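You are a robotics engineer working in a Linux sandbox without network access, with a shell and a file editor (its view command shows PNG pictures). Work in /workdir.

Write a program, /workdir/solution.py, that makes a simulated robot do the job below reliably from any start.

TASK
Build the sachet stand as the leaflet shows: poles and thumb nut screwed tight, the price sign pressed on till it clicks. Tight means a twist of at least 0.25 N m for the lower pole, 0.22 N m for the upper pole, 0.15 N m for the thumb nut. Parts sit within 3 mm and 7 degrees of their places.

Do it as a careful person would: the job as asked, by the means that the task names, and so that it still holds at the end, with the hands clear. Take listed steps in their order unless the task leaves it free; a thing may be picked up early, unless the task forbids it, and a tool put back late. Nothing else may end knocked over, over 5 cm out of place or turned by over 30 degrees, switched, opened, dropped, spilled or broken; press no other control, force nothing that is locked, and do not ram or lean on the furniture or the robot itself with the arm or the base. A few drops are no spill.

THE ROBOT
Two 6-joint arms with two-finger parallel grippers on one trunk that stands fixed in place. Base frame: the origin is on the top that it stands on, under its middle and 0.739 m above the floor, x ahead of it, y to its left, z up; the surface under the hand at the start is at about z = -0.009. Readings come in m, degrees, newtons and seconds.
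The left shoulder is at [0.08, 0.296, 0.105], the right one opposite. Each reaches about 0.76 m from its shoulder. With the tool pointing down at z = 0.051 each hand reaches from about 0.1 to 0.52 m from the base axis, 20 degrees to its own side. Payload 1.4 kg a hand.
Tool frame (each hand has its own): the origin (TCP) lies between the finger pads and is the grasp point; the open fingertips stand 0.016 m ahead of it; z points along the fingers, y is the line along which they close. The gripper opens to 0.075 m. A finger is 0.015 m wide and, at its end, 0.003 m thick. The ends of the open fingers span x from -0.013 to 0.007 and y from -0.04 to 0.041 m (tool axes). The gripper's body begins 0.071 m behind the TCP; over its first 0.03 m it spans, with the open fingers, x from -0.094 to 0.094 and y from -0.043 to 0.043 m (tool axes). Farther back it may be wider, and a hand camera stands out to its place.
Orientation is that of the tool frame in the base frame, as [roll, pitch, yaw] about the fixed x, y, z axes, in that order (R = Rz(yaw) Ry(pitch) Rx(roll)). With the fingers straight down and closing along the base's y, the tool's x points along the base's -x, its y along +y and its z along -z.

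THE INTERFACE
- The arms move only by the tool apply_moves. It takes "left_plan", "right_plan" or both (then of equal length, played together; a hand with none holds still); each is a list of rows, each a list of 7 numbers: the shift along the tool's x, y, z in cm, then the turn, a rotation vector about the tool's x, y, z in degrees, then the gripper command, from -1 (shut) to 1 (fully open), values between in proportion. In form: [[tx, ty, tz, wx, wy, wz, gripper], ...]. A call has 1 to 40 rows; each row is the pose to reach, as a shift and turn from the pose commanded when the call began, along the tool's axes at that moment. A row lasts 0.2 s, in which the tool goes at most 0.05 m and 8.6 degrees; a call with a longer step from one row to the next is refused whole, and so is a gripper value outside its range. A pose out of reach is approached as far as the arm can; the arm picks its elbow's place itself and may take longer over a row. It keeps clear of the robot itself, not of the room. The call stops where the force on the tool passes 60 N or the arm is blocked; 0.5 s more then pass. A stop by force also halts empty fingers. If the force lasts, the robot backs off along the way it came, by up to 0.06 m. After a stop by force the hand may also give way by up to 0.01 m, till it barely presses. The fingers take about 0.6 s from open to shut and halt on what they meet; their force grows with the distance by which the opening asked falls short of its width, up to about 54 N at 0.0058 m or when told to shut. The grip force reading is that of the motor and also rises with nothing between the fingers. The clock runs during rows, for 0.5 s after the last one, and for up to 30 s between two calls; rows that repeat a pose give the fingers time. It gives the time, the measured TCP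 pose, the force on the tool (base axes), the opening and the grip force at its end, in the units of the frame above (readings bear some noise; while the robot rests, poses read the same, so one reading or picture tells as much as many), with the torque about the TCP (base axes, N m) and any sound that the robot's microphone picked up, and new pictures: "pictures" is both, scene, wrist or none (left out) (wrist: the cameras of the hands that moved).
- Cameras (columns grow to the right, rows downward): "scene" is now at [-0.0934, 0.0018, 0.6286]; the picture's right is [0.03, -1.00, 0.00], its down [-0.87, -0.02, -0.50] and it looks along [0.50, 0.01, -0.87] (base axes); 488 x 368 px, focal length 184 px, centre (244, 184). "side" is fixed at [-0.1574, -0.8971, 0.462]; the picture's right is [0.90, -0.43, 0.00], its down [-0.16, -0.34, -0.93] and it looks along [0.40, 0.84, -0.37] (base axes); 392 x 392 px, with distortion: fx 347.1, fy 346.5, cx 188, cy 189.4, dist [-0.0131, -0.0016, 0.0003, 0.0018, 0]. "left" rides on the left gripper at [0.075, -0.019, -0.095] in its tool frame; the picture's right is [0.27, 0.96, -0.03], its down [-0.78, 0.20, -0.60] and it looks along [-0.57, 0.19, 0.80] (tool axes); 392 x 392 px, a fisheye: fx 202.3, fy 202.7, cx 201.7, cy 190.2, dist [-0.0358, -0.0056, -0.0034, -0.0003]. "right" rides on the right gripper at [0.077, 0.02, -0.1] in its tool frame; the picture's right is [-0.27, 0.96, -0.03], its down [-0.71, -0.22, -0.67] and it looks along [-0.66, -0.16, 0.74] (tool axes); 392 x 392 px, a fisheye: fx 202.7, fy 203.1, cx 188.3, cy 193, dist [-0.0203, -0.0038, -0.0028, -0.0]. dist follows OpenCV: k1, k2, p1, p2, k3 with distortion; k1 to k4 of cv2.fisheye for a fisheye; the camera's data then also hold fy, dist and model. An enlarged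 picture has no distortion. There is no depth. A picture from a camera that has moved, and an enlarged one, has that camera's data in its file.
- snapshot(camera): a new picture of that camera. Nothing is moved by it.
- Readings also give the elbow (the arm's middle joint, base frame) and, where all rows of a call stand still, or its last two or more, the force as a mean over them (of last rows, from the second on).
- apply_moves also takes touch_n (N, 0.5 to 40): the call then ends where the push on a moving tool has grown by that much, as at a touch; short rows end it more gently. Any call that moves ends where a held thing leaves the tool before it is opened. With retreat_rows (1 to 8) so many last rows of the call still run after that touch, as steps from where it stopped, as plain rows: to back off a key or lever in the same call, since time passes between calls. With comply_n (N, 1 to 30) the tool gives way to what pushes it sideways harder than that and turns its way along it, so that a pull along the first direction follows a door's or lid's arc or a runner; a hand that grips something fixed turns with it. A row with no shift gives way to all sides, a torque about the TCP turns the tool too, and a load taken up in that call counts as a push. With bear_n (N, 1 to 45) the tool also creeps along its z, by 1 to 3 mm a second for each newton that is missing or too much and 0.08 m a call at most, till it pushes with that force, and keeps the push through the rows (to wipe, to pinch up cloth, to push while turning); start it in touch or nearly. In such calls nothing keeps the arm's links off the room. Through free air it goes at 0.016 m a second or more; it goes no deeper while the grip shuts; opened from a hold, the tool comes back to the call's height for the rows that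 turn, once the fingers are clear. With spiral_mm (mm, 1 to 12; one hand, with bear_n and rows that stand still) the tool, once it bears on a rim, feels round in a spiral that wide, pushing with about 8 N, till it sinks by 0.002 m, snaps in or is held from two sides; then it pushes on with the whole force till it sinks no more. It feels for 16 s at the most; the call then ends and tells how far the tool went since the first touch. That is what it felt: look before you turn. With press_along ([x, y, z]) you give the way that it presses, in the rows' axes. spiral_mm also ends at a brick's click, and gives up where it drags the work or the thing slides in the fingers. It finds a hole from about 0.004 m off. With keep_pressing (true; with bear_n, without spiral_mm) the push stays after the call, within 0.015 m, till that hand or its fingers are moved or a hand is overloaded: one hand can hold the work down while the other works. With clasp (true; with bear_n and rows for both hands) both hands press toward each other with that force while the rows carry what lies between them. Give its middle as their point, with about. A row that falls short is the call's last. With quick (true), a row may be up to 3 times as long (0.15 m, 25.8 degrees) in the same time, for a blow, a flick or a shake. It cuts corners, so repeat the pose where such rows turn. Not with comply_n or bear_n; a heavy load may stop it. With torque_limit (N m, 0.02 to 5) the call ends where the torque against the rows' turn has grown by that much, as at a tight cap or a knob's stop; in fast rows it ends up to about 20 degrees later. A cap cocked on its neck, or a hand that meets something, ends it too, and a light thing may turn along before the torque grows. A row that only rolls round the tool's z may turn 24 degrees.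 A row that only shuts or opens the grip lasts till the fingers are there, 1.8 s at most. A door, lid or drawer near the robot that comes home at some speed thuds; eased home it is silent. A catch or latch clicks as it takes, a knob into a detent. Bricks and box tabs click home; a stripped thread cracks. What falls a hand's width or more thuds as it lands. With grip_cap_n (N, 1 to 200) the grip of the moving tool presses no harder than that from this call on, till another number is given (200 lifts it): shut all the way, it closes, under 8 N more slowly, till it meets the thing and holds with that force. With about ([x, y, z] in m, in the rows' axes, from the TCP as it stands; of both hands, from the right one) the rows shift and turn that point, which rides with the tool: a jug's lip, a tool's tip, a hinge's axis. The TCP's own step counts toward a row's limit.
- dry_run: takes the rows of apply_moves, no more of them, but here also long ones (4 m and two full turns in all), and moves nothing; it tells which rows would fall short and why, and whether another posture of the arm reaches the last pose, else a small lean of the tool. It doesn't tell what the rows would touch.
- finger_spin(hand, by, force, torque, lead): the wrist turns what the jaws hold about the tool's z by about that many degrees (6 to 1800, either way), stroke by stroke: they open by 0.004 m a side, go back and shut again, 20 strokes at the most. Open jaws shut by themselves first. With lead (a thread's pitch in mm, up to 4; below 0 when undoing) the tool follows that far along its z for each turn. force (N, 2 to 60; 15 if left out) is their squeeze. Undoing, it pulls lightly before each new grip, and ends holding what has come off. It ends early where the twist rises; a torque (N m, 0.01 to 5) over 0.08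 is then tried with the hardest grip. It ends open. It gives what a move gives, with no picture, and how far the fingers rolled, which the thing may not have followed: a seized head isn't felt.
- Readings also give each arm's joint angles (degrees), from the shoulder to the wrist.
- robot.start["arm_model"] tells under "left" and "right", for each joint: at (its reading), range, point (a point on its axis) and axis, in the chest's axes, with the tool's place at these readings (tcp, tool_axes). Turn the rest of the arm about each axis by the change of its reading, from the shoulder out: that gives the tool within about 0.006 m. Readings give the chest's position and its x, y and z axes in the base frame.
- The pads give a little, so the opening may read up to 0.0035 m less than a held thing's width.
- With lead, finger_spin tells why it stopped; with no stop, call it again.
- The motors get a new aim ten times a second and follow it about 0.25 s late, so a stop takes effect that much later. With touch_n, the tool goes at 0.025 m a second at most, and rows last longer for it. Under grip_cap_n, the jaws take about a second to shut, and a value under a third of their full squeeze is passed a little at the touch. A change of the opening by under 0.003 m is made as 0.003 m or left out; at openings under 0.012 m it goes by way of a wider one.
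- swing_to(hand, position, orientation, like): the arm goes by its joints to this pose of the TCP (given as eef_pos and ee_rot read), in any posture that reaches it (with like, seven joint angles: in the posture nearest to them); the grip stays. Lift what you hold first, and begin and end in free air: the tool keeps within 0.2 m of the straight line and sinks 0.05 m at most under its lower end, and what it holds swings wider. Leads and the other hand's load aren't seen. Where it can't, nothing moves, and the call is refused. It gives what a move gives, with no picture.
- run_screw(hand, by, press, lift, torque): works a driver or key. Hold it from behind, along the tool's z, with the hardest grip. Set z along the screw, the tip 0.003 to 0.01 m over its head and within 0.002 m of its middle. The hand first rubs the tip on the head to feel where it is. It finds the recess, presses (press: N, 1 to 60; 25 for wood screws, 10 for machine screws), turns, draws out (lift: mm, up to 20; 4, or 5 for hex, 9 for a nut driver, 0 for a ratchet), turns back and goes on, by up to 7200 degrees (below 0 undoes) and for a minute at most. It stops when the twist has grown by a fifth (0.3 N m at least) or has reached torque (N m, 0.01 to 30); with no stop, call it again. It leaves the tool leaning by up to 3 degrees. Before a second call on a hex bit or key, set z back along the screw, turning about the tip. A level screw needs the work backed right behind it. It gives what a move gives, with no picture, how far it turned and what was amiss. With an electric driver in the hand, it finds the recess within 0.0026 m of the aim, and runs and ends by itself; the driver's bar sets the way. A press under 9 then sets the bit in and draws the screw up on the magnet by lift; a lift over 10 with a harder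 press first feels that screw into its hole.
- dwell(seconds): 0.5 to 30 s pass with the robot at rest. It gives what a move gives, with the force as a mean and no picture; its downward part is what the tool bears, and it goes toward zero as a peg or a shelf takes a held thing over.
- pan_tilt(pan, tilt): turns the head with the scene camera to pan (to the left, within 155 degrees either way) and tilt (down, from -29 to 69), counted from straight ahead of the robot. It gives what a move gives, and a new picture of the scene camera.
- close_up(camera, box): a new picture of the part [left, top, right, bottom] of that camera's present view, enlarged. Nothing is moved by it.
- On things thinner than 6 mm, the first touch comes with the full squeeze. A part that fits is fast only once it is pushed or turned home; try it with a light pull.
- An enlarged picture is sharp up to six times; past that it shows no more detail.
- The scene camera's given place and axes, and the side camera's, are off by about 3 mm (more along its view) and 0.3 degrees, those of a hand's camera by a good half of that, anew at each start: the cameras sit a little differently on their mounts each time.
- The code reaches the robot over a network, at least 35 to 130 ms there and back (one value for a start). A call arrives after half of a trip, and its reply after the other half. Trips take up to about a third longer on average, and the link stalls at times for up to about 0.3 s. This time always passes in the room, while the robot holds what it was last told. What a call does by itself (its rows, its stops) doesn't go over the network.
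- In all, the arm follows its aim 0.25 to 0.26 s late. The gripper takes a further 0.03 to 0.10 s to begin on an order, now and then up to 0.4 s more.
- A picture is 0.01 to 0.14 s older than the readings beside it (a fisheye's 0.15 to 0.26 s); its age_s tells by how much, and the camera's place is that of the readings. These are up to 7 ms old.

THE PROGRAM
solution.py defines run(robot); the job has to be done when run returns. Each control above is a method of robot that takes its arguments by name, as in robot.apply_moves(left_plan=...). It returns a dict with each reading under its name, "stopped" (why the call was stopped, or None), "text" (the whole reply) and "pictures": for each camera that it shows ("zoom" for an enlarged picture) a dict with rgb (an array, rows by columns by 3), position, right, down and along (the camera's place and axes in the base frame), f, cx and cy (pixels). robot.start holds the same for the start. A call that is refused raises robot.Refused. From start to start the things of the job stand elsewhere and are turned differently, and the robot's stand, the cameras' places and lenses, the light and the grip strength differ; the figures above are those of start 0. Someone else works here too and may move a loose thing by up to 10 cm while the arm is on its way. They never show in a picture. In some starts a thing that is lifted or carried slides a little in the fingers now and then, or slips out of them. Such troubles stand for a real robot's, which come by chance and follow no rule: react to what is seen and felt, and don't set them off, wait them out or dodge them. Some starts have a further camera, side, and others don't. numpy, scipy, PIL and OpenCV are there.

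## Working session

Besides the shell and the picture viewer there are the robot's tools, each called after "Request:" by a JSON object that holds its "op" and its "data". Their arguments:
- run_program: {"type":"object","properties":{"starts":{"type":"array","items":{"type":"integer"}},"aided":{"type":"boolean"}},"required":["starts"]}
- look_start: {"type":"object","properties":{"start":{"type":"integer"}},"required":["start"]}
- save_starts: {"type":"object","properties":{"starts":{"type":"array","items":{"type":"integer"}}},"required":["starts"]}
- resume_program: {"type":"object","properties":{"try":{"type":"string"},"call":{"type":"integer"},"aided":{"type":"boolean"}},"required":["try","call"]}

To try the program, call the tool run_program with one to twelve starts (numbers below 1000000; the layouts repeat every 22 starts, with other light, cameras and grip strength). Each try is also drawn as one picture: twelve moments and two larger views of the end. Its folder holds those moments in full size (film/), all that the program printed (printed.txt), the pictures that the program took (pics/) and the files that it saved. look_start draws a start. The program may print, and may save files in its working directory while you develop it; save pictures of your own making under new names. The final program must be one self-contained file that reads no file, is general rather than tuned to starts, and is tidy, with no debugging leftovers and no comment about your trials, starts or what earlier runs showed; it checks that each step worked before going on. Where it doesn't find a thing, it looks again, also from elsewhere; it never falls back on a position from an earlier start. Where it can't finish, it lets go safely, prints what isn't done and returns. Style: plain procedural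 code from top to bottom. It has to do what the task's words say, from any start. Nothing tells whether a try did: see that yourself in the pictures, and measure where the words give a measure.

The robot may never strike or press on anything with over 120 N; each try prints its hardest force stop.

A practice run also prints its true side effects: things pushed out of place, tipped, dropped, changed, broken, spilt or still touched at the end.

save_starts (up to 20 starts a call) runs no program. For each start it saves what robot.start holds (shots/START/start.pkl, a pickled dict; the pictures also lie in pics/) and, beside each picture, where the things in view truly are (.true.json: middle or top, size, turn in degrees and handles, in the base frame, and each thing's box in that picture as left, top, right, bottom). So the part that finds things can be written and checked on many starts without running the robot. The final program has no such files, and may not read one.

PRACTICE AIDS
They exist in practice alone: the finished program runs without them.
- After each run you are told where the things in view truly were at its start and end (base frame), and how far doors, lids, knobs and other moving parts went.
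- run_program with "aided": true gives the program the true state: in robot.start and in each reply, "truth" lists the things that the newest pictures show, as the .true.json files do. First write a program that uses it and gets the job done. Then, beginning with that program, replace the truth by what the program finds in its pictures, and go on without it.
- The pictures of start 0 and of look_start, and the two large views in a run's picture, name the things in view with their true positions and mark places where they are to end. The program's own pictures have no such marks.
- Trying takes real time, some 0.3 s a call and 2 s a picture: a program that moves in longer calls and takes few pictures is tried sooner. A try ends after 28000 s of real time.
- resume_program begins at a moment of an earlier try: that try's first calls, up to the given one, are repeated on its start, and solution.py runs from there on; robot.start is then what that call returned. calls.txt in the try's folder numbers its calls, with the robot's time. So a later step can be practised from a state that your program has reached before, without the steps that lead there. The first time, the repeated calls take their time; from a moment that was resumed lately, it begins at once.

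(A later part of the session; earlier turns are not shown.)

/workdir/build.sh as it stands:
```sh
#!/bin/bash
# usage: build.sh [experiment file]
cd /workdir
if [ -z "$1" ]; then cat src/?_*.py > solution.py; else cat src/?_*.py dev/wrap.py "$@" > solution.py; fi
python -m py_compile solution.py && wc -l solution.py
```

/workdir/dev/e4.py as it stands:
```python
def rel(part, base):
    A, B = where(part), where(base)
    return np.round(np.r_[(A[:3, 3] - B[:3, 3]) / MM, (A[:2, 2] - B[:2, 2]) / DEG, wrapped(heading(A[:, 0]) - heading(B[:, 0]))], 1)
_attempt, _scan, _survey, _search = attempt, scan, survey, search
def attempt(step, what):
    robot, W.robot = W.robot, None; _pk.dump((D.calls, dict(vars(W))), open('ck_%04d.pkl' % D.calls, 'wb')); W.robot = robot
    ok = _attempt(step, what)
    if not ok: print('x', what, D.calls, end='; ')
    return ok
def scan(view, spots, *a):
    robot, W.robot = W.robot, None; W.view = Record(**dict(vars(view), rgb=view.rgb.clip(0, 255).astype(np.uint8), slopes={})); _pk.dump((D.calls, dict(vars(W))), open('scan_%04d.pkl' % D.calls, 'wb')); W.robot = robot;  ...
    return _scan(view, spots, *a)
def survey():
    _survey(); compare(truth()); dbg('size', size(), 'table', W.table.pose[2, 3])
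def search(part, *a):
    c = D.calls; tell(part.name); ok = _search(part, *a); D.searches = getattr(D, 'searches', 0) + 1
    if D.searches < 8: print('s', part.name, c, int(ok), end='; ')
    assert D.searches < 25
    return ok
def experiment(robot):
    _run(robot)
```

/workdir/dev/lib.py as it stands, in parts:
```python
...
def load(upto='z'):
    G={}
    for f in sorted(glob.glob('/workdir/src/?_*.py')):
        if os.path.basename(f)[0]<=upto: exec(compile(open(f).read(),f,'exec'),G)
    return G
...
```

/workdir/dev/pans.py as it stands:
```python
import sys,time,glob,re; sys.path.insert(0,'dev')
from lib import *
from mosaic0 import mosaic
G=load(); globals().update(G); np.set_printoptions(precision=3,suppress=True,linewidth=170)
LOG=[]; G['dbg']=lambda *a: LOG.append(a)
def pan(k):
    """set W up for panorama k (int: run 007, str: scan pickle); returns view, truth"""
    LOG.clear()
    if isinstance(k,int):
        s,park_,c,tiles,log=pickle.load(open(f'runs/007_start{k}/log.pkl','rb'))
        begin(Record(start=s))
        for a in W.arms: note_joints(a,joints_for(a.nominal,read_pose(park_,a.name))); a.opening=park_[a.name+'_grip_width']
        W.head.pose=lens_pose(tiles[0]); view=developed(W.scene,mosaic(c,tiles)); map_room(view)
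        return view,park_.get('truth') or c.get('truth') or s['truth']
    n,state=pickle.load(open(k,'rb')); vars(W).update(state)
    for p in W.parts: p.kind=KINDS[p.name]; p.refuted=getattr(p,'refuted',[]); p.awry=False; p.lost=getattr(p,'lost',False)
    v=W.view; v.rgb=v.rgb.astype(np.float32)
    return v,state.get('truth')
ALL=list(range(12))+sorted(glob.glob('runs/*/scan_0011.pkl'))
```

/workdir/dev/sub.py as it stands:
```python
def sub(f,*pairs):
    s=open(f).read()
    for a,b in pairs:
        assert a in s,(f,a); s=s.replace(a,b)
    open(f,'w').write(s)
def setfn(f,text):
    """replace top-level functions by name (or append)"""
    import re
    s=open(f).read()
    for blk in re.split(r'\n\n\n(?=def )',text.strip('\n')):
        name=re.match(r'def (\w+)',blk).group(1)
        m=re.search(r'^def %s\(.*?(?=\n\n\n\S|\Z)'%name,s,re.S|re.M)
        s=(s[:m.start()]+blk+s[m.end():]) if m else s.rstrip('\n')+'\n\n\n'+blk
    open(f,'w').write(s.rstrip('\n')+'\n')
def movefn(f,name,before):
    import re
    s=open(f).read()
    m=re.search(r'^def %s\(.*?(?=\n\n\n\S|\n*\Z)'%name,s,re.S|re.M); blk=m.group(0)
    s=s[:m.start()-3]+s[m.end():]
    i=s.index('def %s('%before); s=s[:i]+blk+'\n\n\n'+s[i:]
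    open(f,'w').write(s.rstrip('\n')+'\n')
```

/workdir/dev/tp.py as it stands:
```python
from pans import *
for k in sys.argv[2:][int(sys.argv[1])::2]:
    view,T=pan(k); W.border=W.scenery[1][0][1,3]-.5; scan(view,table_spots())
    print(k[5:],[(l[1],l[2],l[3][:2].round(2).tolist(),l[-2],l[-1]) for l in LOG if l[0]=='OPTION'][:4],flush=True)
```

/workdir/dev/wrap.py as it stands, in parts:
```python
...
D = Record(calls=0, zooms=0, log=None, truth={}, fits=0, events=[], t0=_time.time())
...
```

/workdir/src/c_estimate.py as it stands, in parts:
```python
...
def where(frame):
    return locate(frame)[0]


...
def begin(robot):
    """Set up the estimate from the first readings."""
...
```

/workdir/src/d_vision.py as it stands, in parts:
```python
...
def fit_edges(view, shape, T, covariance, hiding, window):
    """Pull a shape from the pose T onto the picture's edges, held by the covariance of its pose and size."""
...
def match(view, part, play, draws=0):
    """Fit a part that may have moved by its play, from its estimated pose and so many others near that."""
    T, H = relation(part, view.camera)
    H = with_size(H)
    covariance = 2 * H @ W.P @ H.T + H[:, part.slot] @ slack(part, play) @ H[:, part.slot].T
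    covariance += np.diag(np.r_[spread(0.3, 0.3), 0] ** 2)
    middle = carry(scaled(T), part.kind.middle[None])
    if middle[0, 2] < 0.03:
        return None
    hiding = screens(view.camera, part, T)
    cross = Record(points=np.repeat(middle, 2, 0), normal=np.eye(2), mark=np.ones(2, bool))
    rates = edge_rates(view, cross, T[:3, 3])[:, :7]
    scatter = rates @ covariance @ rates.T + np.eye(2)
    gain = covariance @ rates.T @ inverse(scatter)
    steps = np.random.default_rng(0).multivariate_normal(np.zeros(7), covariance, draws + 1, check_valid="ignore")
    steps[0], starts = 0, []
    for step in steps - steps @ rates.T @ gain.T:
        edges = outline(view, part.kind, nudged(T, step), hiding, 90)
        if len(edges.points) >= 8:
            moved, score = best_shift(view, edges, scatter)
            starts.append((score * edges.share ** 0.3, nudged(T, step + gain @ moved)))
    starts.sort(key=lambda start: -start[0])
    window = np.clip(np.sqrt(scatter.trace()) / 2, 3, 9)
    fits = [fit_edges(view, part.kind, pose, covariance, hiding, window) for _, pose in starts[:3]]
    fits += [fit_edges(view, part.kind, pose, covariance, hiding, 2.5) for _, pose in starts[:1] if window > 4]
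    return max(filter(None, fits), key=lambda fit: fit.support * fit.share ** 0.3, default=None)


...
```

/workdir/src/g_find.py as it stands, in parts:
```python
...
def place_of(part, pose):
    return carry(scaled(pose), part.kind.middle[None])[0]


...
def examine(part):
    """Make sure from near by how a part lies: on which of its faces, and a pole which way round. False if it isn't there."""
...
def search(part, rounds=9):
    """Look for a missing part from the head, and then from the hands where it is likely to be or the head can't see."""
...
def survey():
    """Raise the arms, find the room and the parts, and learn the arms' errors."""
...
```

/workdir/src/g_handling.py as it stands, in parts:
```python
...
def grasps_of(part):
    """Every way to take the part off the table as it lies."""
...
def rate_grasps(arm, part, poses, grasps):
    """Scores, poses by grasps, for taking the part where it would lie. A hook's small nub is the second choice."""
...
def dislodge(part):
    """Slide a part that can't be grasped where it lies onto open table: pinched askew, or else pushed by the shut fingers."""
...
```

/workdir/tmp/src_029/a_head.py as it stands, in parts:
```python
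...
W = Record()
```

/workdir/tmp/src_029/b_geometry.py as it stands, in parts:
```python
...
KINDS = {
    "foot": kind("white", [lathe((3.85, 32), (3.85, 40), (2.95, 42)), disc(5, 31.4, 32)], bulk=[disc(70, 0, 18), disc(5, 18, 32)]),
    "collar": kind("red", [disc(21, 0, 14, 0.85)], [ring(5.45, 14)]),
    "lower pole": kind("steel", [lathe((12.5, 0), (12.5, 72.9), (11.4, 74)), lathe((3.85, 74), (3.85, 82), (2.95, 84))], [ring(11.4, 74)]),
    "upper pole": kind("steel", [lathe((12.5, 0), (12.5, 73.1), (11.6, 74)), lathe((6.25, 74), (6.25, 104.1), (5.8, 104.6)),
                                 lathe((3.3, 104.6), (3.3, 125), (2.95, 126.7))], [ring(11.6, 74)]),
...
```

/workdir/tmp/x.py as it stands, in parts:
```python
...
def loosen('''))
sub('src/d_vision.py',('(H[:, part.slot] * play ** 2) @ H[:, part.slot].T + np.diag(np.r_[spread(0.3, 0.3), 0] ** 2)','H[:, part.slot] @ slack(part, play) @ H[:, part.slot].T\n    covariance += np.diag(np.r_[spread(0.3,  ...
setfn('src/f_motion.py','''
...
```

```bash
cd /workdir && cat src/h_steps.py
```

```text
# ---------------------------------------------------------------- joining

TIP, SHOULDER, PITCH = 232.7, 210.6, 1.25
STACK = {
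    "collar": Record(edges=(42, 32), seat=18, grasps=[low_pinch(0, 0, tilt, 10, 2.5) for tilt in (10, 20, 30)]),
    "lower pole": Record(edges=(42,), thread=38, seat=32, torque=0.25, grips=3, grasps=[pinch(0, 58, 0, 10, 3)]),
    "upper pole": Record(edges=(116,), thread=112, seat=106, torque=0.22, grips=1, grasps=[pinch(0, 57, 0, 35, 5)]),
    "hub": Record(edges=(TIP, SHOULDER), seat=180, grasps=[low_pinch(0, 0, 42, 9, 5)]),
    "cover": Record(edges=(TIP, SHOULDER), seat=202, grasps=[low_pinch(1, 0, 40, 12, 1)]),
    "nut": Record(edges=(TIP, 227), thread=220, seat=SHOULDER, torque=0.15, grips=1, grasps=[low_pinch(1, 0, 40, 12, 3)]),
    "sign": Record(edges=(TIP, 230), seat=222.7, grasps=[low_pinch(0, 0, 41, 6, 6)]),
}
STIFFNESS = np.array([1.4, 1.4, 1.4, 0.175, 0.175, 0.175])  # N m per degree
MOUNTED = spread((0.3, 0.3, 0.5), (0.5, 0.5, 4))
HOVER = 0.02


def on_axis(height):
    """The foot's frame, raised to a height of the drawings."""
    return where(named("foot")) @ up(height * MM * size())


def height_of(part):
    return relation(part, named("foot"))[0][2, 3] / (MM * size())


def stand():
    """The foot and all that is on it, from the bottom up."""
    built = [part for part in W.parts if part.parent is named("foot") or part.parent is named("hub")]
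    return [named("foot")] + sorted(built, key=height_of)


def outward(arm):
    """The direction from the arm's base to the stand, in degrees about the foot's axis."""
    return heading((on_axis(0) - arm.base.pose)[:, 3]) - heading(on_axis(0)[:, 0])


def sight_stand(cameras, drift=0.3):
    """Measure the top of the stand, which may have drifted by so many mm. False if it wasn't there when last in view."""
    loosen(named("foot"), spread((drift, drift, 0), 0))
    tops = [part for part in stand() if part.name != "hook"][-2:]
    answers = [look(camera, part, draws=4) for camera in cameras for part in tops]
    W.stand_seen = True in answers or W.stand_seen and False not in answers
    return W.stand_seen


def find_stand():
    """Make sure of the stand's place from afar, and search for it if it has been moved."""
    if W.stand_seen and sight_stand([W.scene], 1):
        return True
    for arm in W.arms:
        travel(arm, lookout(arm, 0), 1)
    foot, hub, parts = named("foot"), named("hub"), stand()
    before = foot.pose
    for part in parts:
        part.found = False
    found = search(foot, 6 if len(parts) < 4 else 1)
    for part in parts:
        part.found = True
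    if not found:
        reset(foot, W.table, before, FRESH)
    if hub.parent is foot:
        loosen(hub, spread(0, (0, 0, 15)))
        look(W.scene, hub, draws=30)
    W.stand_seen = False
    W.stand_seen = sight_stand([W.scene]) or found
    return W.stand_seen


def hover(arm, part, goal):
    """Bring the held part to just over the pose that goal() gives, correcting by sight. From too near, the collar hides the stud."""
    if not go_to(arm, up(HOVER + 0.014 * (part.name == "collar")) @ goal() @ inverse(part.pose)):
        return False
    for lift in (0.01, 0.003):
        if not check_grip(arm, part) or slid(part) or not sight_stand((arm.camera, W.scene)):
            return False
        look(W.scene, part)
        glide(arm, up(lift) @ goal() @ inverse(part.pose), 0.003, rest=2)
    return check_grip(arm, part)


def spiral(radius, rows=38, loops=3):
    """Small shifts that wind out to the radius and come back to the middle."""
    along = np.linspace(0, 1, rows)
    out, angle = radius * np.interp(along, [0, 0.1, 0.85, 1], [0, 0.4, 1, 0]), 2 * np.pi * (loops * along + W.random.uniform())
    return np.array([shift(x, y, 0) for x, y in zip(out * np.cos(angle), out * np.sin(angle))])


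def look_anew(arm, part, tool):
    """Lift the held part off what it has caught on, to this tool pose, and measure both again."""
    glide(arm, tool, 0.002, rest=2)
    if not check_grip(arm, part):
        return False
    look(W.scene, part)
    return sight_stand((arm.camera, W.scene), 1)


def pass_edge(arm, part, spin, edge):
    """Lower the held part over an edge of the stud, feeling round for the hole where it catches."""
    def tool(height):
        return on_axis(edge + height) @ spin @ inverse(part.pose)

    for attempt in range(8):
        if attempt % 2:
            trace(arm, spiral((2.5 + attempt / 2) * MM) @ tool(-4), free=False)
        elif attempt and not look_anew(arm, part, tool(3)):
            return False
        glide(arm, tool(-5.5), 0.002, free=False)
        dbg('EDGE', part.name, edge, attempt, rel(part, named('foot')), height_of(part))
        if height_of(part) < edge - 2.5:
            return holds(arm, part) or check_grip(arm, part)
    return False


def rate_turns(arm, tool, angles, opening, lift=0.0):
    """Scores for a tool pose, given in the foot's frame, turned about the stand's axis by each of the angles."""
    tools = on_axis(0) @ turn("z", angles) @ tool
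    return rate(arm, tools, stand(), opening, up(lift) @ tools)


def stroke(arm, tool, opening, lift=0.0):
    """The longest run of such turns that the arm can make, clockwise."""
    angles = outward(arm) - heading(-tool[:, 0]) + np.arange(100, -101, -5)
    able = dict(zip(angles, rate_turns(arm, tool, angles, opening, lift) > 0))
    return np.array(max((list(run) for ok, run in itertools.groupby(angles, able.get) if ok), key=len, default=[]))


def thread_on(arm, part, choose):
    """Fetch a part and get it over the stud, turned by the angle that choose() gives. Returns that turn, or None."""
    job = STACK[part.name]
    if not fetch(arm, part, all_round(job.grasps)) or not find_stand():
        return None
    angles = stroke(arm, up(job.edges[0] * MM * size()) @ inverse(part.pose), span(part), HOVER)
    if not len(angles):
        put_away(arm)
        return None
    spin = turn("z", choose(angles))
    if hover(arm, part, lambda: on_axis(job.edges[0]) @ spin):
        if all(pass_edge(arm, part, spin, edge) for edge in job.edges):
            return spin
        glide(arm, up((job.edges[0] + 20 - height_of(part)) * MM) @ where(arm), 0.003, rest=2)
    if not part.found and norm((where(part) - on_axis(0))[:2, 3]) < 0.008:
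        look_on_stud(arm, part)
    return None


def look_on_stud(arm, part):
    """See whether a part that has left the fingers over the stud has come to ride on it."""
    job, spin = STACK[part.name], turn("z", heading(relation(part, named("foot"))[0][:, 0]))
    work_fingers(arm, span(part))
    withdraw(arm)
    for height in getattr(job, "thread", job.seat), job.edges[-1]:
        reset(part, named("foot"), up(height * MM * size()) @ spin, MOUNTED)
        part.found, part.play = True, MOUNTED
        if look(arm.camera, part, draws=6) and look(W.scene, part) is not False:
            return True
    return lose(part)


def middle_of(angles):
    return angles.mean()


def mount(arm, part, height):
    """Let go of a part that now rides on the stud."""
    spin = turn("z", heading(relation(part, named("foot"))[0][:, 0]))
    let_go(arm, part)
    reset(part, named("foot"), up(height * MM * size()) @ spin, MOUNTED)
    part.play = MOUNTED


def withdraw(arm):
    glide(arm, where(arm) @ shift(0, 0, -0.04), rest=2)


def reach_for(arm, parts, grasps):
    """Bring the open fingers round one of these parts of the stand, by the handiest of the grasps. Returns that part, or None."""
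    if not find_stand():
        return None
    choices = list(itertools.product(parts, grasps))
    part, grasp = choices[rate(arm, np.array([where(part) @ grasp for part, grasp in choices]), stand(), span(parts[0])).argmax()]
    set_opening(arm, span(part))
    near = go_to(arm, where(part) @ grasp @ up(-0.04)) and sight_stand([arm.camera])
    return part if near and glide(arm, where(part) @ grasp, 0.005) else None


def still_there(arm, part):
    """Whether a part that has been let go on the stand has stayed there, as far as the cameras can tell."""
    answers = [look(camera, part, draws=4) for camera in (arm.camera, W.scene)]
    return True in answers or False not in answers or lose(part)


def is_seated(arm, part):
    """Look at a mounted part, and tell whether it is down on its seat."""
    loosen(part, spread((0, 0, 1), 0))
    seen = sight_stand((arm.camera, W.scene), 1.5) or find_stand()
    dbg('HEIGHT', part.name, seen, height_of(part) - STACK[part.name].seat)
    return seen and height_of(part) < STACK[part.name].seat + 2.5


def slip_on(arm, name):
    """Put the collar, the hub or the cover on."""
    part, seat = named(name), STACK[name].seat
    if part.parent is not named("foot"):
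        spin = thread_on(arm, part, middle_of)
        if spin is None:
            return False
        for _ in range(12):
            height = height_of(part)
            if height < seat + 1.5:
                break
            tool = on_axis(max(height - 12, seat - 3)) @ spin @ inverse(part.pose)
            glide(arm, tool, 0.002, free=False)
            if height_of(part) > max(height - 2, seat + 1.5):
                trace(arm, spiral(2 * MM, 14, 1) @ tool, free=False)
        dbg('SEAT', height_of(part) - seat)
        if name == "hub":
            swivel(arm, wrapped(slot_place(arm) - heading(relation(part, named("foot"))[0][:, 0]), 60))
        mount(arm, part, seat if height_of(part) < seat + 3 else height_of(part))
        withdraw(arm)
    if is_seated(arm, part):
        return True
    attach(part, W.table, MOUNTED)
    return False


def swivel(arm, angle):
    """Turn the tool about the stand's axis."""
    tool = up(1 * MM) @ inverse(on_axis(0)) @ where(arm)
    return trace(arm, on_axis(0) @ turn("z", np.linspace(0, angle, int(abs(angle) / 4) + 2)) @ tool, free=False)


def twist(arm):
    """The torque that the tool feels about the stand's axis, against a clockwise turn."""
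    lever = (where(arm) - on_axis(0))[:3, 3]
    return W.reply[arm.name + "_ft_torque"][2] + np.cross(lever, W.reply[arm.name + "_contact_force"])[2]


def bear(arm, tools, force):
    """Aim the motors so that the tool, led through these true poses, presses down the stand's axis with the force."""
    aims = []
    for q in joints_for(arm.base.pose, np.array([*tools, tools[-1], tools[-1]])):
        axes, pivots = joint_axes(link_poses(arm.base.pose, q))
        aims.append(read_joints(arm, q) - force * np.cross(axes, on_axis(0)[:3, 3] - pivots)[:, 2] / STIFFNESS)
    return not np.isnan(aims).any() and send(arm, link_poses(arm.nominal, np.clip(aims, *JOINT_RANGE))[5])


def tighten(arm, torque, rows):
    """With the hardest grip, press down and turn on toward this twist, in small steps of so many rows. Returns the twist that was held."""
    work_fingers(arm, 0, grip_cap_n=200)
    tool, twists = inverse(on_axis(0)) @ where(arm), []
    for _ in range(14):
        tools = turn("z", np.linspace(0, -np.clip((torque - twist(arm)) / 0.17, 0, 3), rows)) @ tool
        bear(arm, on_axis(0) @ tools, 13)
        tool, twists = tools[-1], twists + [twist(arm)]
    dbg('TIGHT', np.array(twists), W.reply[arm.name + "_contact_force"])
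    bear(arm, [where(arm)], 0)
    return sorted(twists)[-4]


def run_down(arm, part):
    """Turn the part stroke by stroke with a light grip till it resists, then tighten it, in several grips if anything gives. True if it is tight."""
    job, resists, held = STACK[part.name], False, []
    for count in range(70):
        tool = up(height_of(part) * MM * size()) @ job.grasps[0]
        angles = stroke(arm, tool, span(part))
        if len(angles) < 6:
            return False
        sits = resists or held or height_of(part) < job.seat - 0.8
        now = angles.mean() + wrapped(heading(-relation(arm, named("foot"))[0][:, 0]) - angles.mean())
        set_opening(arm, span(part))
        trace(arm, on_axis(0) @ turn("z", np.linspace(now, angles[0], int(abs(angles[0] - now) / 7) + 2)) @ tool, rest=2)
        if sits or count % 3 == 0:
            loosen(part, spread((0, 0, 0.4), (0, 0, 10)))
            if not sight_stand([arm.camera] + [W.scene] * bool(sits), 2 if sits else 0.5) or height_of(part) > job.thread + 8:
                return False
        if sits and height_of(part) < job.seat + 2.5:
            settle(arm, on_axis(0) @ turn("z", angles[0]) @ tool, 1.2 * MM)
            slow = bool(held) and job.grips > 1
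            excess = tighten(arm, job.torque + (0.6 if slow else 0.47), 30 if slow else 2) - job.torque
            held = held + [excess] if excess > 0.1 else []
            if held:
                let_go(arm, part)
                if sum(value > 0.3 for value in held) >= job.grips or len(held) >= job.grips + 3:
                    return True
                continue
        set_opening(arm, 0)
        for piece in np.array_split(angles, 1 + len(angles) // 11 * (height_of(part) < job.seat + 1.5)):
            whole = trace(arm, on_axis(0) @ turn("z", piece) @ tool, free=False, grip_cap_n=17 if part.name == "nut" else 22)
            dbg('TWIST', count, whole, round(twist(arm), 2), 'h', round(height_of(part) - job.seat, 1), len(piece))
            resists = not whole or twist(arm) > 0.18
            if resists:
                break
        if arm.opening < width_of(part) / 2:
            return lose(part)
        swept = 90 + wrapped(angles[0] - heading(-relation(arm, named("foot"))[0][:, 0]) - 90)
        part.pose = up(-PITCH * MM * swept / 360) @ turn("z", -swept) @ part.pose
    return False


def screw_on(arm, name):
    """Put a pole or the nut on its thread, run it down and tighten it."""
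    part, job = named(name), STACK[name]
    if part.parent is not named("foot"):
        spin = thread_on(arm, part, lambda angles: angles[len(angles) // 8])
        if spin is None:
            return False
        glide(arm, on_axis(job.thread - 4) @ spin @ inverse(part.pose), 0.002, free=False)
        dbg('THREAD', height_of(part) - job.thread)
        tool = up((height_of(part) - 3) * MM * size()) @ spin @ inverse(part.pose)
        angles = stroke(arm, tool, span(part))
        angles = angles - 360 * np.round(angles[:1] / 360)
        trace(arm, on_axis(0) @ turn("z", np.r_[0, angles[angles < 0]]) @ tool, free=False)
        mount(arm, part, job.thread - 0.4)
    elif not reach_for(arm, [part], all_round(job.grasps)):
        return False
    tight = run_down(arm, part)
    work_fingers(arm, span(part), grip_cap_n=200)
    withdraw(arm)
    return tight and is_seated(arm, part)


def press_on(arm, name):
    """Put the sign on the stud and press harder and harder till it clicks, rocking it a little if it jams."""
    part, seat = named(name), STACK[name].seat
    if part.parent is not named("foot"):
        W.clicked = False
        spin = thread_on(arm, part, middle_of)
        if spin is None:
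            return False
        glide(arm, on_axis(seat) @ spin @ inverse(part.pose), 0.002, free=False)
    elif reach_for(arm, [part], all_round(STACK[name].grasps)):
        work_fingers(arm, 0)
    else:
        return False
    tool, pivot = where(arm), on_axis(seat + 6)
    for force, rock in (6, 0), (10, 0), (14, 0), (18, 0), (18, 3), (22, 3), (25, 4), (28, 3), (28, 5), (33, 4), (33, 6):
        tilts = [nudged(np.eye(4), np.r_[0, 0, 0, T[:3, 3]]) for T in spiral(rock * DEG, 24 if rock else 2, 2)]
        if W.clicked or not bear(arm, pivot @ tilts @ inverse(pivot) @ tool, force) or (tool - where(arm))[2, 3] > 0.022:
            break
        dbg('PRESS', force, rock, rel(part, named('foot')), height_of(part))
    bear(arm, [up(-1.5 * MM) @ tool], 0)
    mount(arm, part, seat + 2 * (not W.clicked))
    withdraw(arm)
    seated = is_seated(arm, part)
    if not W.clicked:
        still_there(arm, part)
    return seated and W.clicked


# ---------------------------------------------------------------- the hooks

HOOK_GRASP = low_pinch(23, 180, 36, 8, 3)
FLOOR, RIM = 4, 22


def pocket(slot, height):
    """A hook's pose in the hub's frame: in the slot at this angle, with its underside at this height."""
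    return turn("z", slot) @ shift(19.55 * MM * size(), 0, height * MM * size())


def hook_tool():
    """The tool, in the foot's frame, that holds a hook over a slot along the foot's x."""
    return up(STACK["hub"].seat * MM * size()) @ pocket(0, RIM) @ leaning(1) @ HOOK_GRASP


def slot_place(arm):
    """The angle about the foot's axis where a slot is filled, so that the hook can then bring the next slot there."""
    angles = stroke(arm, hook_tool(), 0.026, HOVER)
    return max(angles.mean() - 30, min(angles[-1] + 15, angles.mean())) if len(angles) else outward(arm) + 180


def free_slots():
    taken = [heading(part.pose[:, 0]) for part in W.parts if part.parent is named("hub")]
    return np.array([slot for slot in range(0, 360, 60) if all(abs(wrapped(slot - other)) > 30 for other in taken)])


def hub_angle():
    return heading(named("hub").pose[:, 0])


def leaning(share):
    """The tilt that lets one corner of a hook's head dip into its pocket first."""
    return turn("y", -8 * share) @ turn("x", -6 * share)


def rate_slots(arm):
    return rate_turns(arm, hook_tool(), hub_angle() + free_slots(), 0.026, HOVER)


def sink_hook(arm, hook, slot):
    """Work the held hook's head into the pocket under it and down to the floor."""
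    hub = named("hub")

    def tool(height, share=0.0):
        return where(hub) @ pocket(slot, height) @ leaning(share) @ inverse(hook.pose)

    def depth():
        return relation(hook, hub)[0][2, 3] / (MM * size())

    state = lambda: gap(np.eye(4), inverse(where(hub) @ pocket(slot, RIM)) @ where(hook)) / spread(1, 1)
    for attempt in range(6):
        glide(arm, tool(RIM - 3.5, 1), 0.002, free=False); dbg('HOOK down', state())
        trace(arm, spiral((2.5 + attempt / 3) * MM) @ tool(RIM - 3.5, 1), rest=2, free=False)
        loosen(hub, MOUNTED)
        if not check_grip(arm, hook):
            return False
        for camera in (arm.camera, W.scene):
            look(camera, hub, draws=4)
        dbg('HOOK wiggled', state())
        if depth() < RIM - 0.8:
            trace(arm, spiral(1.5 * MM, 24, 2) @ np.array([tool(RIM - 6 + 2 * share, share) for share in np.linspace(1, 0, 24)]), free=False)
            dbg('HOOK level', state())
            stuck = 0
            while depth() > FLOOR + 1.2 and stuck < 3:
                before = depth()
                trace(arm, spiral((1 + stuck) * MM, 12, 1) @ tool(max(before - 7, FLOOR - 4)), free=False)
                stuck += depth() > before - 1
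                dbg('HOOK deeper', state())
            if check_grip(arm, hook) and depth() < FLOOR + 2.5:
                return True
        loosen(hub, MOUNTED)
        if not holds(arm, hook) or not look_anew(arm, hook, tool(RIM + 5, depth() > RIM - 2)) or slid(hook):
            break
    glide(arm, up(0.02) @ where(arm), rest=2)
    return False


def bring_slot(arm):
    """With the hub in its grasp, the hand turns the nearest free slot to where it is filled, or as near as it can."""
    hub, reach = named("hub"), stroke(arm, relation(arm, named("foot"))[0], 0.026)
    if len(free_slots()) and len(reach):
        reach = reach - 360 * np.round(reach.mean() / 360)
        wanted = wrapped(slot_place(arm) - hub_angle() - free_slots())
        angle = np.clip(wanted[np.argmin(np.abs(wanted - reach.mean()))], reach[-1], reach[0])
        swivel(arm, angle)
        hub.pose = hub.pose @ turn("z", angle)
    loosen(hub, MOUNTED)


def turn_hub(arm):
    """Turn the hub by one of its hooks, or by its rim if it has none."""
    hooks = [part for part in W.parts if part.parent is named("hub")]
    part = reach_for(arm, hooks, [HOOK_GRASP]) if hooks else reach_for(arm, [named("hub")], all_round(STACK["hub"].grasps))
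    if part:
        work_fingers(arm, 0)
        bring_slot(arm)
        let_go(arm, part)
        withdraw(arm)
        sight_stand((arm.camera, W.scene))


def urgency(hook):
    """A held hook goes in first, and then the one that is hardest to get at, since each hook on the hub takes room."""
    if is_arm(hook.parent) or not hook.found:
        return 9 if hook.found else -9
    ease = max(rate_grasps(arm, hook, where(hook), grasps_of(hook)).max() for arm in W.arms)
    return 6 - ease if ease > 1 else ease


def hang(arm, count):
    """Drop hooks into the hub's slots till it has so many."""
    hub = named("hub")
    if len(free_slots()) <= 6 - count:
        return True
    for _ in range(4):
        if rate_slots(arm).max() < 0 and put_away(arm):
            turn_hub(arm)
    loose = [part for part in W.parts if part.name == "hook" and part.parent is not hub]
    hook = max(loose, key=urgency)
    if not fetch(arm, hook, HOOK_GRASP[None]) or not find_stand() or rate_slots(arm).max() < 0:
        return False
    off = np.abs(wrapped(hub_angle() + free_slots() - slot_place(arm)))
    slot = free_slots()[np.argmin(off + 360 * (rate_slots(arm) < 0))]
    if not hover(arm, hook, lambda: where(hub) @ pocket(slot, RIM + 1.3) @ leaning(1)) or not sink_hook(arm, hook, slot):
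        return False
    reset(hook, hub, pocket(slot, FLOOR), spread((0.3, 0.3, 1), (1, 2, 1)))
    hook.play = spread(0.5, 2)
    bring_slot(arm)
    let_go(arm, hook)
    withdraw(arm)
    sight_stand((arm.camera, W.scene))
    return still_there(arm, hook)


# ---------------------------------------------------------------- the job

STEPS = [(slip_on, "collar"), (screw_on, "lower pole"), (screw_on, "upper pole"), (slip_on, "hub"),
         *[(hang, count) for count in range(1, 7)], (slip_on, "cover"), (screw_on, "nut"), (press_on, "sign")]


def attempt(step, what):
    """One try at a step, by the arm that is nearer to the stand."""
    for arm in W.arms:
        arm.barred = []
    try:
        done = step(min(W.arms, key=lambda arm: norm((on_axis(0) - arm.base.pose)[:2, 3])), what)
    except W.robot.Refused as refusal:
        print("The robot refused a call:", refusal)
        return False
    dbg('STEP', what, done)
    return done


def finish():
    """Put down what the hands still hold, and take them clear."""
    for arm in W.arms:
        try:
            if put_away(arm):
                park(arm)
        except W.robot.Refused as refusal:
            print("The robot refused a call:", refusal)


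def run(robot):
    begin(robot)
    survey()
    left = list(STEPS)
    while left and named("foot").found and any(attempt(*left[0]) for _ in range(6)):
        left.pop(0)
    finish()
    for step, what in left:
        print("Not done:", f"hook {what}" if step is hang else what)
    if not left:
        print("The sachet stand is built.")
```

```bash
cd /workdir && python - <<'E'
import sys; sys.path.insert(0,'dev')
from sub import *
sub('src/d_vision.py',
('''    fits += [fit_edges(view, part.kind, pose, covariance, hiding, 2.5) for _, pose in starts[:1] if window > 4]
''','''    fits.append(fit_edges(view, part.kind, T, covariance, hiding, 2.5))
'''))
E
./par dev/tp.py runs/029_start19/scan_0{159,207}.pkl | sed 's/np.float..//g; s/np\.//g'
cat > dev/e10.py <<'E'
def experiment(robot):
    begin(robot); survey()
    for p in W.parts:
        if p.found and p.name not in ('foot','upper pole'):
            for a in W.arms: a.barred=[]
            ease = max(rate_grasps(arm, p, where(p), grasps_of(p)).max() for arm in W.arms)
            if ease < 2.0:
                print(p.name, np.round(where(p)[:2,3],2), round(ease,1), D.calls, end=' ')
                for k in range(3):
                    if not p.sure: examine(p)
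                    before = place_of(p, where(p)); dislodge(p)
                    if not p.found: search(p)
                    ease = max(rate_grasps(arm, p, where(p), grasps_of(p)).max() for arm in W.arms)
                    print('->', np.round((place_of(p, where(p))-before)[:2],2), round(ease,1), end=' ')
                    if ease > 2: break
                print()
E
cat > dev/te.py <<'E'
from pans import *
for k in ([a for a in ALL if '026' in str(a) or '029' in str(a)])[int(sys.argv[1])::2]:
    f=sorted(glob.glob(k[:-13]+'ck_*.pkl'))[0]; vars(W).update(pickle.load(open(f,'rb'))[1])
    for p in W.parts: p.kind=KINDS[p.name]
    print(int(k[14:-14])%22,[(p.name,place_of(p,where(p))[:2].round(2).tolist(),round(float(e),1)) for p in W.parts if p.found and p.name!='foot' and (e:=max(rate_grasps(arm, p, where(p), grasps_of(p)).max() for arm in W.arms))<2.6])
E
./par dev/te.py | sort -n
```

```text
029_start19/scan_0159.pkl [('lower pole', (0.66), [0.47, 0.25], True_, True)]
029_start19/scan_0207.pkl [('lower pole', (0.54), [0.47, 0.25], True_, True)]
0 []
1 []
2 [('hook', [0.09, 0.14], 2.3)]
3 [('hook', [0.13, 0.28], -0.4)]
4 []
5 []
6 []
7 [('hook', [0.09, 0.46], 1.8)]
8 []
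9 []
10 [('hook', [0.17, 0.29], 2.4)]
11 []
12 []
13 []
14 [('hook', [0.13, 0.22], 1.9)]
15 []
16 [('lower pole', [-0.0, -0.23], -0.0)]
17 []
18 []
19 [('hook', [0.48, 0.27], 2.6), ('hook', [0.14, 0.34], -0.2)]
20 [('hook', [0.07, 0.17], 0.2)]
21 [('hook', [0.15, 0.29], 0.2)]
```

```bash
cd /workdir && ./build.sh dev/e10.py
```

```text
2308 solution.py
```

Request:
{"op": "run_program", "data": {"starts": [3,25,19,20,21,14]}}

```text
start 3: the program ran to its end; ended at 153 s after 95 calls; force stops 0; side effects: none; picture: runs/031_start3/film.png
truly, at the start (base frame, m): stand foot middle [0.332, 0.036, 0.019], turned -105.0 degrees; collar middle [0.309, -0.144, 0.006], turned 61.0 degrees; slotted hub middle [0.454, 0.003, 0.01], turned -74.0 degrees; hook arm middle [0.481, 0.215, 0.012], turned -41.0 degrees; hook arm middle [0.119, 0.01, 0.012], turned -37.0 degrees; hook arm middle [0.475, 0.152, 0.012], turned -171.0 degrees; hook arm middle [0.509, 0.384, 0.012], turned -112.0 degrees; hook arm middle [0.269, -0.272, 0.012], turned 78.0 degrees; hook arm middle [0.127, 0.279, 0.012], turned 76.0 degrees; hub cover middle [0.18, -0.091, 0.003], turned 179.0 degrees; lower pole middle [0.328, 0.356, 0.011], turned -124.0 degrees; upper pole middle [0.396, -0.136, 0.061], turned -145.0 degrees; thumb nut middle [0.175, 0.056, 0.005], turned -174.0 degrees; price sign middle [0.256, 0.152, 0.015], turned 84.0 degrees; rosette middle [0.405, -0.412, 0.007], turned -71.0 degrees; rosette middle [0.304, -0.375, 0.007], turned -83.0 degrees
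truly, at the end (base frame, m): stand foot middle [0.332, 0.036, 0.019], turned -105.0 degrees; collar middle [0.309, -0.144, 0.006], turned 61.0 degrees; slotted hub middle [0.454, 0.003, 0.01], turned -74.0 degrees; hook arm middle [0.481, 0.215, 0.012], turned -41.0 degrees; hook arm middle [0.119, 0.01, 0.012], turned -37.0 degrees; hook arm middle [0.475, 0.152, 0.012], turned -171.0 degrees; hook arm middle [0.509, 0.384, 0.012], turned -112.0 degrees; hook arm middle [0.269, -0.272, 0.012], turned 78.0 degrees; hook arm middle [0.173, 0.285, 0.012], turned 45.0 degrees; hub cover middle [0.18, -0.091, 0.003], turned 179.0 degrees; lower pole middle [0.328, 0.356, 0.011], turned -124.0 degrees; upper pole middle [0.396, -0.136, 0.061], turned -145.0 degrees; thumb nut middle [0.175, 0.056, 0.005], turned -174.0 degrees; price sign middle [0.256, 0.152, 0.015], turned 84.0 degrees; rosette middle [0.304, -0.375, 0.007], turned -83.0 degrees; rosette middle [0.405, -0.412, 0.007], turned -71.0 degrees
hook [0.13 0.25] -0.3 76 -> [0.05 0.01] 4.9 
calls 95 real s 229

start 25: the program ran to its end; ended at 193 s after 100 calls; force stops 0; side effects: none; picture: runs/031_start25/film.png
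truly, at the start (base frame, m): stand foot middle [0.332, 0.036, 0.019], turned -105.0 degrees; collar middle [0.309, -0.144, 0.006], turned 61.0 degrees; slotted hub middle [0.454, 0.003, 0.01], turned -74.0 degrees; hook arm middle [0.481, 0.215, 0.012], turned -41.0 degrees; hook arm middle [0.119, 0.01, 0.012], turned -37.0 degrees; hook arm middle [0.475, 0.152, 0.012], turned -171.0 degrees; hook arm middle [0.509, 0.384, 0.012], turned -112.0 degrees; hook arm middle [0.269, -0.272, 0.012], turned 78.0 degrees; hook arm middle [0.127, 0.279, 0.012], turned 76.0 degrees; hub cover middle [0.18, -0.091, 0.003], turned 179.0 degrees; lower pole middle [0.328, 0.356, 0.011], turned -124.0 degrees; upper pole middle [0.396, -0.136, 0.061], turned -145.0 degrees; thumb nut middle [0.175, 0.056, 0.005], turned -174.0 degrees; price sign middle [0.256, 0.152, 0.015], turned 84.0 degrees; rosette middle [0.405, -0.412, 0.007], turned -71.0 degrees; rosette middle [0.304, -0.375, 0.007], turned -83.0 degrees
truly, at the end (base frame, m): stand foot middle [0.332, 0.036, 0.019], turned -105.0 degrees; collar middle [0.309, -0.144, 0.006], turned 61.0 degrees; slotted hub middle [0.454, 0.003, 0.01], turned -74.0 degrees; hook arm middle [0.481, 0.215, 0.012], turned -41.0 degrees; hook arm middle [0.119, 0.01, 0.012], turned -37.0 degrees; hook arm middle [0.475, 0.152, 0.012], turned -171.0 degrees; hook arm middle [0.509, 0.384, 0.012], turned -112.0 degrees; hook arm middle [0.269, -0.272, 0.012], turned 78.0 degrees; hook arm middle [0.16, 0.19, 0.012], turned 35.0 degrees; hub cover middle [0.18, -0.091, 0.003], turned 179.0 degrees; lower pole middle [0.328, 0.356, 0.011], turned -124.0 degrees; upper pole middle [0.396, -0.136, 0.061], turned -145.0 degrees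; thumb nut middle [0.175, 0.056, 0.005], turned -174.0 degrees; price sign middle [0.256, 0.152, 0.015], turned 84.0 degrees; rosette middle [0.304, -0.375, 0.007], turned -83.0 degrees; rosette middle [0.405, -0.412, 0.007], turned -71.0 degrees
hook [0.12 0.24] -0.4 58 -> [ 0.01 -0.04] 1.7 -> [ 0.03 -0.05] 4.8 
calls 100 real s 254

start 19: the program ran to its end; ended at 178 s after 112 calls; force stops 0; side effects: none; picture: runs/031_start19/film.png
truly, at the start (base frame, m): stand foot middle [0.36, 0.056, 0.012], turned -115.0 degrees; collar middle [0.087, -0.09, -0.002], turned 2.0 degrees; slotted hub middle [0.136, 0.066, 0.002], turned 100.0 degrees; hook arm middle [0.173, 0.187, 0.004], turned 15.0 degrees; hook arm middle [0.141, 0.341, 0.004], turned -95.0 degrees; hook arm middle [0.384, 0.461, 0.004], turned 111.0 degrees; hook arm middle [0.238, 0.269, 0.004], turned -14.0 degrees; hook arm middle [0.333, -0.197, 0.004], turned 100.0 degrees; hook arm middle [0.49, 0.262, 0.004], turned 92.0 degrees; hub cover middle [0.214, -0.21, -0.005], turned -16.0 degrees; lower pole middle [0.45, 0.297, 0.003], turned 99.0 degrees; upper pole middle [0.396, -0.094, 0.053], turned -63.0 degrees; thumb nut middle [0.447, 0.136, -0.003], turned -111.0 degrees; price sign middle [0.402, 0.288, 0.007], turned 102.0 degrees; rosette middle [0.361, -0.294, -0.001], turned -99.0 degrees; rosette middle [0.423, -0.253, -0.001], turned -91.0 degrees
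truly, at the end (base frame, m): stand foot middle [0.36, 0.056, 0.012], turned -115.0 degrees; collar middle [0.087, -0.09, -0.002], turned 2.0 degrees; slotted hub middle [0.136, 0.066, 0.002], turned 100.0 degrees; hook arm middle [0.173, 0.187, 0.004], turned 15.0 degrees; hook arm middle [0.255, 0.339, 0.004], turned -102.0 degrees; hook arm middle [0.384, 0.461, 0.004], turned 111.0 degrees; hook arm middle [0.238, 0.269, 0.004], turned -14.0 degrees; hook arm middle [0.333, -0.197, 0.004], turned 100.0 degrees; hook arm middle [0.49, 0.262, 0.004], turned 92.0 degrees; hub cover middle [0.214, -0.21, -0.005], turned -16.0 degrees; lower pole middle [0.45, 0.297, 0.003], turned 99.0 degrees; upper pole middle [0.396, -0.094, 0.053], turned -63.0 degrees; thumb nut middle [0.447, 0.136, -0.003], turned -111.0 degrees; price sign middle [0.402, 0.288, 0.007], turned 102.0 degrees; rosette middle [0.361, -0.294, -0.001], turned -99.0 degrees; rosette middle [0.423, -0.253, -0.001], turned -91.0 degrees
hook [0.14 0.37] -0.2 87 -> [ 0.12 -0.  ] 4.8 
calls 112 real s 237

start 20: the program ran to its end; ended at 157 s after 81 calls; force stops 0; side effects: none; picture: runs/031_start20/film.png
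truly, at the start (base frame, m): stand foot middle [0.338, -0.052, 0.014], turned -104.0 degrees; collar middle [0.167, 0.005, -0.001], turned 117.0 degrees; slotted hub middle [0.197, -0.324, 0.003], turned -156.0 degrees; hook arm middle [0.392, 0.113, 0.006], turned 170.0 degrees; hook arm middle [0.264, 0.245, 0.006], turned -9.0 degrees; hook arm middle [0.379, 0.058, 0.006], turned -177.0 degrees; hook arm middle [0.365, 0.216, 0.006], turned -59.0 degrees; hook arm middle [0.068, 0.161, 0.006], turned 162.0 degrees; hook arm middle [0.165, 0.099, 0.006], turned -19.0 degrees; hub cover middle [0.34, -0.25, -0.004], turned -173.0 degrees; lower pole middle [0.25, -0.194, 0.005], turned -146.0 degrees; upper pole middle [0.355, -0.169, 0.058], turned -112.0 degrees; thumb nut middle [0.09, -0.131, -0.002], turned 80.0 degrees; price sign middle [0.395, 0.351, 0.009], turned -148.0 degrees; rosette middle [0.381, -0.457, 0.001], turned -144.0 degrees; rosette middle [0.292, -0.42, 0.001], turned -146.0 degrees
truly, at the end (base frame, m): stand foot middle [0.338, -0.052, 0.014], turned -104.0 degrees; collar middle [0.167, 0.005, -0.001], turned 117.0 degrees; slotted hub middle [0.197, -0.324, 0.003], turned -156.0 degrees; hook arm middle [0.392, 0.113, 0.006], turned 170.0 degrees; hook arm middle [0.264, 0.245, 0.006], turned -9.0 degrees; hook arm middle [0.379, 0.058, 0.006], turned -177.0 degrees; hook arm middle [0.365, 0.216, 0.006], turned -59.0 degrees; hook arm middle [0.13, 0.16, 0.006], turned 158.0 degrees; hook arm middle [0.165, 0.099, 0.006], turned -19.0 degrees; hub cover middle [0.34, -0.25, -0.004], turned -173.0 degrees; lower pole middle [0.25, -0.194, 0.005], turned -146.0 degrees; upper pole middle [0.355, -0.169, 0.058], turned -112.0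 degrees; thumb nut middle [0.09, -0.131, -0.002], turned 80.0 degrees; price sign middle [0.395, 0.351, 0.009], turned -148.0 degrees; rosette middle [0.292, -0.42, 0.001], turned -146.0 degrees; sachet stand leaflet middle [0.559, -0.117, 0.117], turned -99.0 degrees
hook [0.1  0.15] 0.3 63 -> [ 0.06 -0.  ] 4.8 
calls 81 real s 223

start 21: the program ran to its end; ended at 161 s after 97 calls; force stops 0; side effects: none; picture: runs/031_start21/film.png
truly, at the start (base frame, m): stand foot middle [0.354, 0.086, 0.012], turned -80.0 degrees; collar middle [0.189, 0.389, -0.001], turned 95.0 degrees; slotted hub middle [0.139, -0.215, 0.003], turned 14.0 degrees; hook arm middle [0.171, 0.189, 0.005], turned -152.0 degrees; hook arm middle [0.154, 0.293, 0.005], turned -105.0 degrees; hook arm middle [0.294, 0.21, 0.005], turned -62.0 degrees; hook arm middle [0.386, 0.237, 0.005], turned -69.0 degrees; hook arm middle [0.386, 0.353, 0.005], turned -168.0 degrees; hook arm middle [0.344, 0.448, 0.005], turned 177.0 degrees; hub cover middle [0.469, -0.132, -0.004], turned -117.0 degrees; lower pole middle [0.331, 0.299, 0.004], turned 2.0 degrees; upper pole middle [0.377, -0.137, 0.052], turned -45.0 degrees; thumb nut middle [0.226, -0.177, -0.002], turned -111.0 degrees; price sign middle [0.131, 0.044, 0.008], turned 159.0 degrees; plug-in bulb middle [0.379, -0.285, 0.001], turned -90.0 degrees; rosette middle [0.426, -0.309, 0.001], turned -60.0 degrees
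truly, at the end (base frame, m): stand foot middle [0.354, 0.086, 0.012], turned -80.0 degrees; collar middle [0.189, 0.389, -0.001], turned 95.0 degrees; slotted hub middle [0.139, -0.215, 0.003], turned 14.0 degrees; hook arm middle [0.171, 0.189, 0.005], turned -152.0 degrees; hook arm middle [0.183, 0.239, 0.005], turned -104.0 degrees; hook arm middle [0.294, 0.21, 0.005], turned -62.0 degrees; hook arm middle [0.386, 0.237, 0.005], turned -69.0 degrees; hook arm middle [0.386, 0.353, 0.005], turned -168.0 degrees; hook arm middle [0.344, 0.448, 0.005], turned 177.0 degrees; hub cover middle [0.469, -0.132, -0.004], turned -117.0 degrees; lower pole middle [0.331, 0.299, 0.004], turned 2.0 degrees; upper pole middle [0.377, -0.137, 0.052], turned -45.0 degrees; thumb nut middle [0.226, -0.177, -0.002], turned -111.0 degrees; price sign middle [0.131, 0.044, 0.008], turned 159.0 degrees; plug-in bulb middle [0.379, -0.285, 0.001], turned -90.0 degrees; sachet stand leaflet middle [0.573, 0.194, 0.12], turned -83.0 degrees
hook [0.16 0.32] 0.2 78 -> [ 0.03 -0.05] 3.5 
calls 97 real s 227

start 14: the program ran to its end; ended at 141 s after 78 calls; force stops 0; side effects: none; picture: runs/031_start14/film.png
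truly, at the start (base frame, m): stand foot middle [0.349, 0.039, 0.016], turned -72.0 degrees; collar middle [0.218, -0.136, 0.001], turned 100.0 degrees; slotted hub middle [0.382, -0.2, 0.005], turned -5.0 degrees; hook arm middle [0.293, 0.195, 0.008], turned -119.0 degrees; hook arm middle [0.411, -0.091, 0.008], turned 62.0 degrees; hook arm middle [0.375, 0.408, 0.008], turned -139.0 degrees; hook arm middle [0.414, 0.26, 0.008], turned -13.0 degrees; hook arm middle [0.278, -0.185, 0.008], turned 174.0 degrees; hook arm middle [0.135, 0.225, 0.008], turned -113.0 degrees; hub cover middle [0.307, -0.109, -0.002], turned -52.0 degrees; lower pole middle [0.272, 0.389, 0.007], turned 46.0 degrees; upper pole middle [0.479, -0.113, 0.062], turned -86.0 degrees; thumb nut middle [0.168, 0.015, 0.0], turned -178.0 degrees; price sign middle [0.299, 0.277, 0.011], turned -92.0 degrees; rosette middle [0.387, -0.363, 0.002], turned -53.0 degrees; rosette middle [0.464, -0.362, 0.002], turned -76.0 degrees
truly, at the end (base frame, m): stand foot middle [0.349, 0.039, 0.016], turned -72.0 degrees; collar middle [0.218, -0.136, 0.001], turned 100.0 degrees; slotted hub middle [0.382, -0.2, 0.005], turned -5.0 degrees; hook arm middle [0.293, 0.195, 0.008], turned -119.0 degrees; hook arm middle [0.411, -0.091, 0.008], turned 62.0 degrees; hook arm middle [0.375, 0.408, 0.008], turned -139.0 degrees; hook arm middle [0.414, 0.26, 0.008], turned -13.0 degrees; hook arm middle [0.278, -0.185, 0.008], turned 174.0 degrees; hook arm middle [0.164, 0.258, 0.008], turned -73.0 degrees; hub cover middle [0.307, -0.109, -0.002], turned -52.0 degrees; lower pole middle [0.272, 0.389, 0.007], turned 46.0 degrees; upper pole middle [0.479, -0.113, 0.062], turned -86.0 degrees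; thumb nut middle [0.168, 0.015, 0.0], turned -178.0 degrees; price sign middle [0.299, 0.277, 0.011], turned -92.0 degrees; rosette middle [0.387, -0.363, 0.002], turned -53.0 degrees; plug-in bulb middle [0.293, -0.328, 0.002], turned -88.0 degrees
hook [0.15 0.26] 1.9 58 -> [0.03 0.03] 4.4 
calls 78 real s 209
```

```bash
cd /workdir && rm -rf tmp/src_032 && cp -r src tmp/src_032 && ./build.sh dev/e4.py && df -h /workdir | tail -1 && du -sh runs
```

```text
2313 solution.py
/dev/vda        252G   19G   63G  24% /
18G	runs
```

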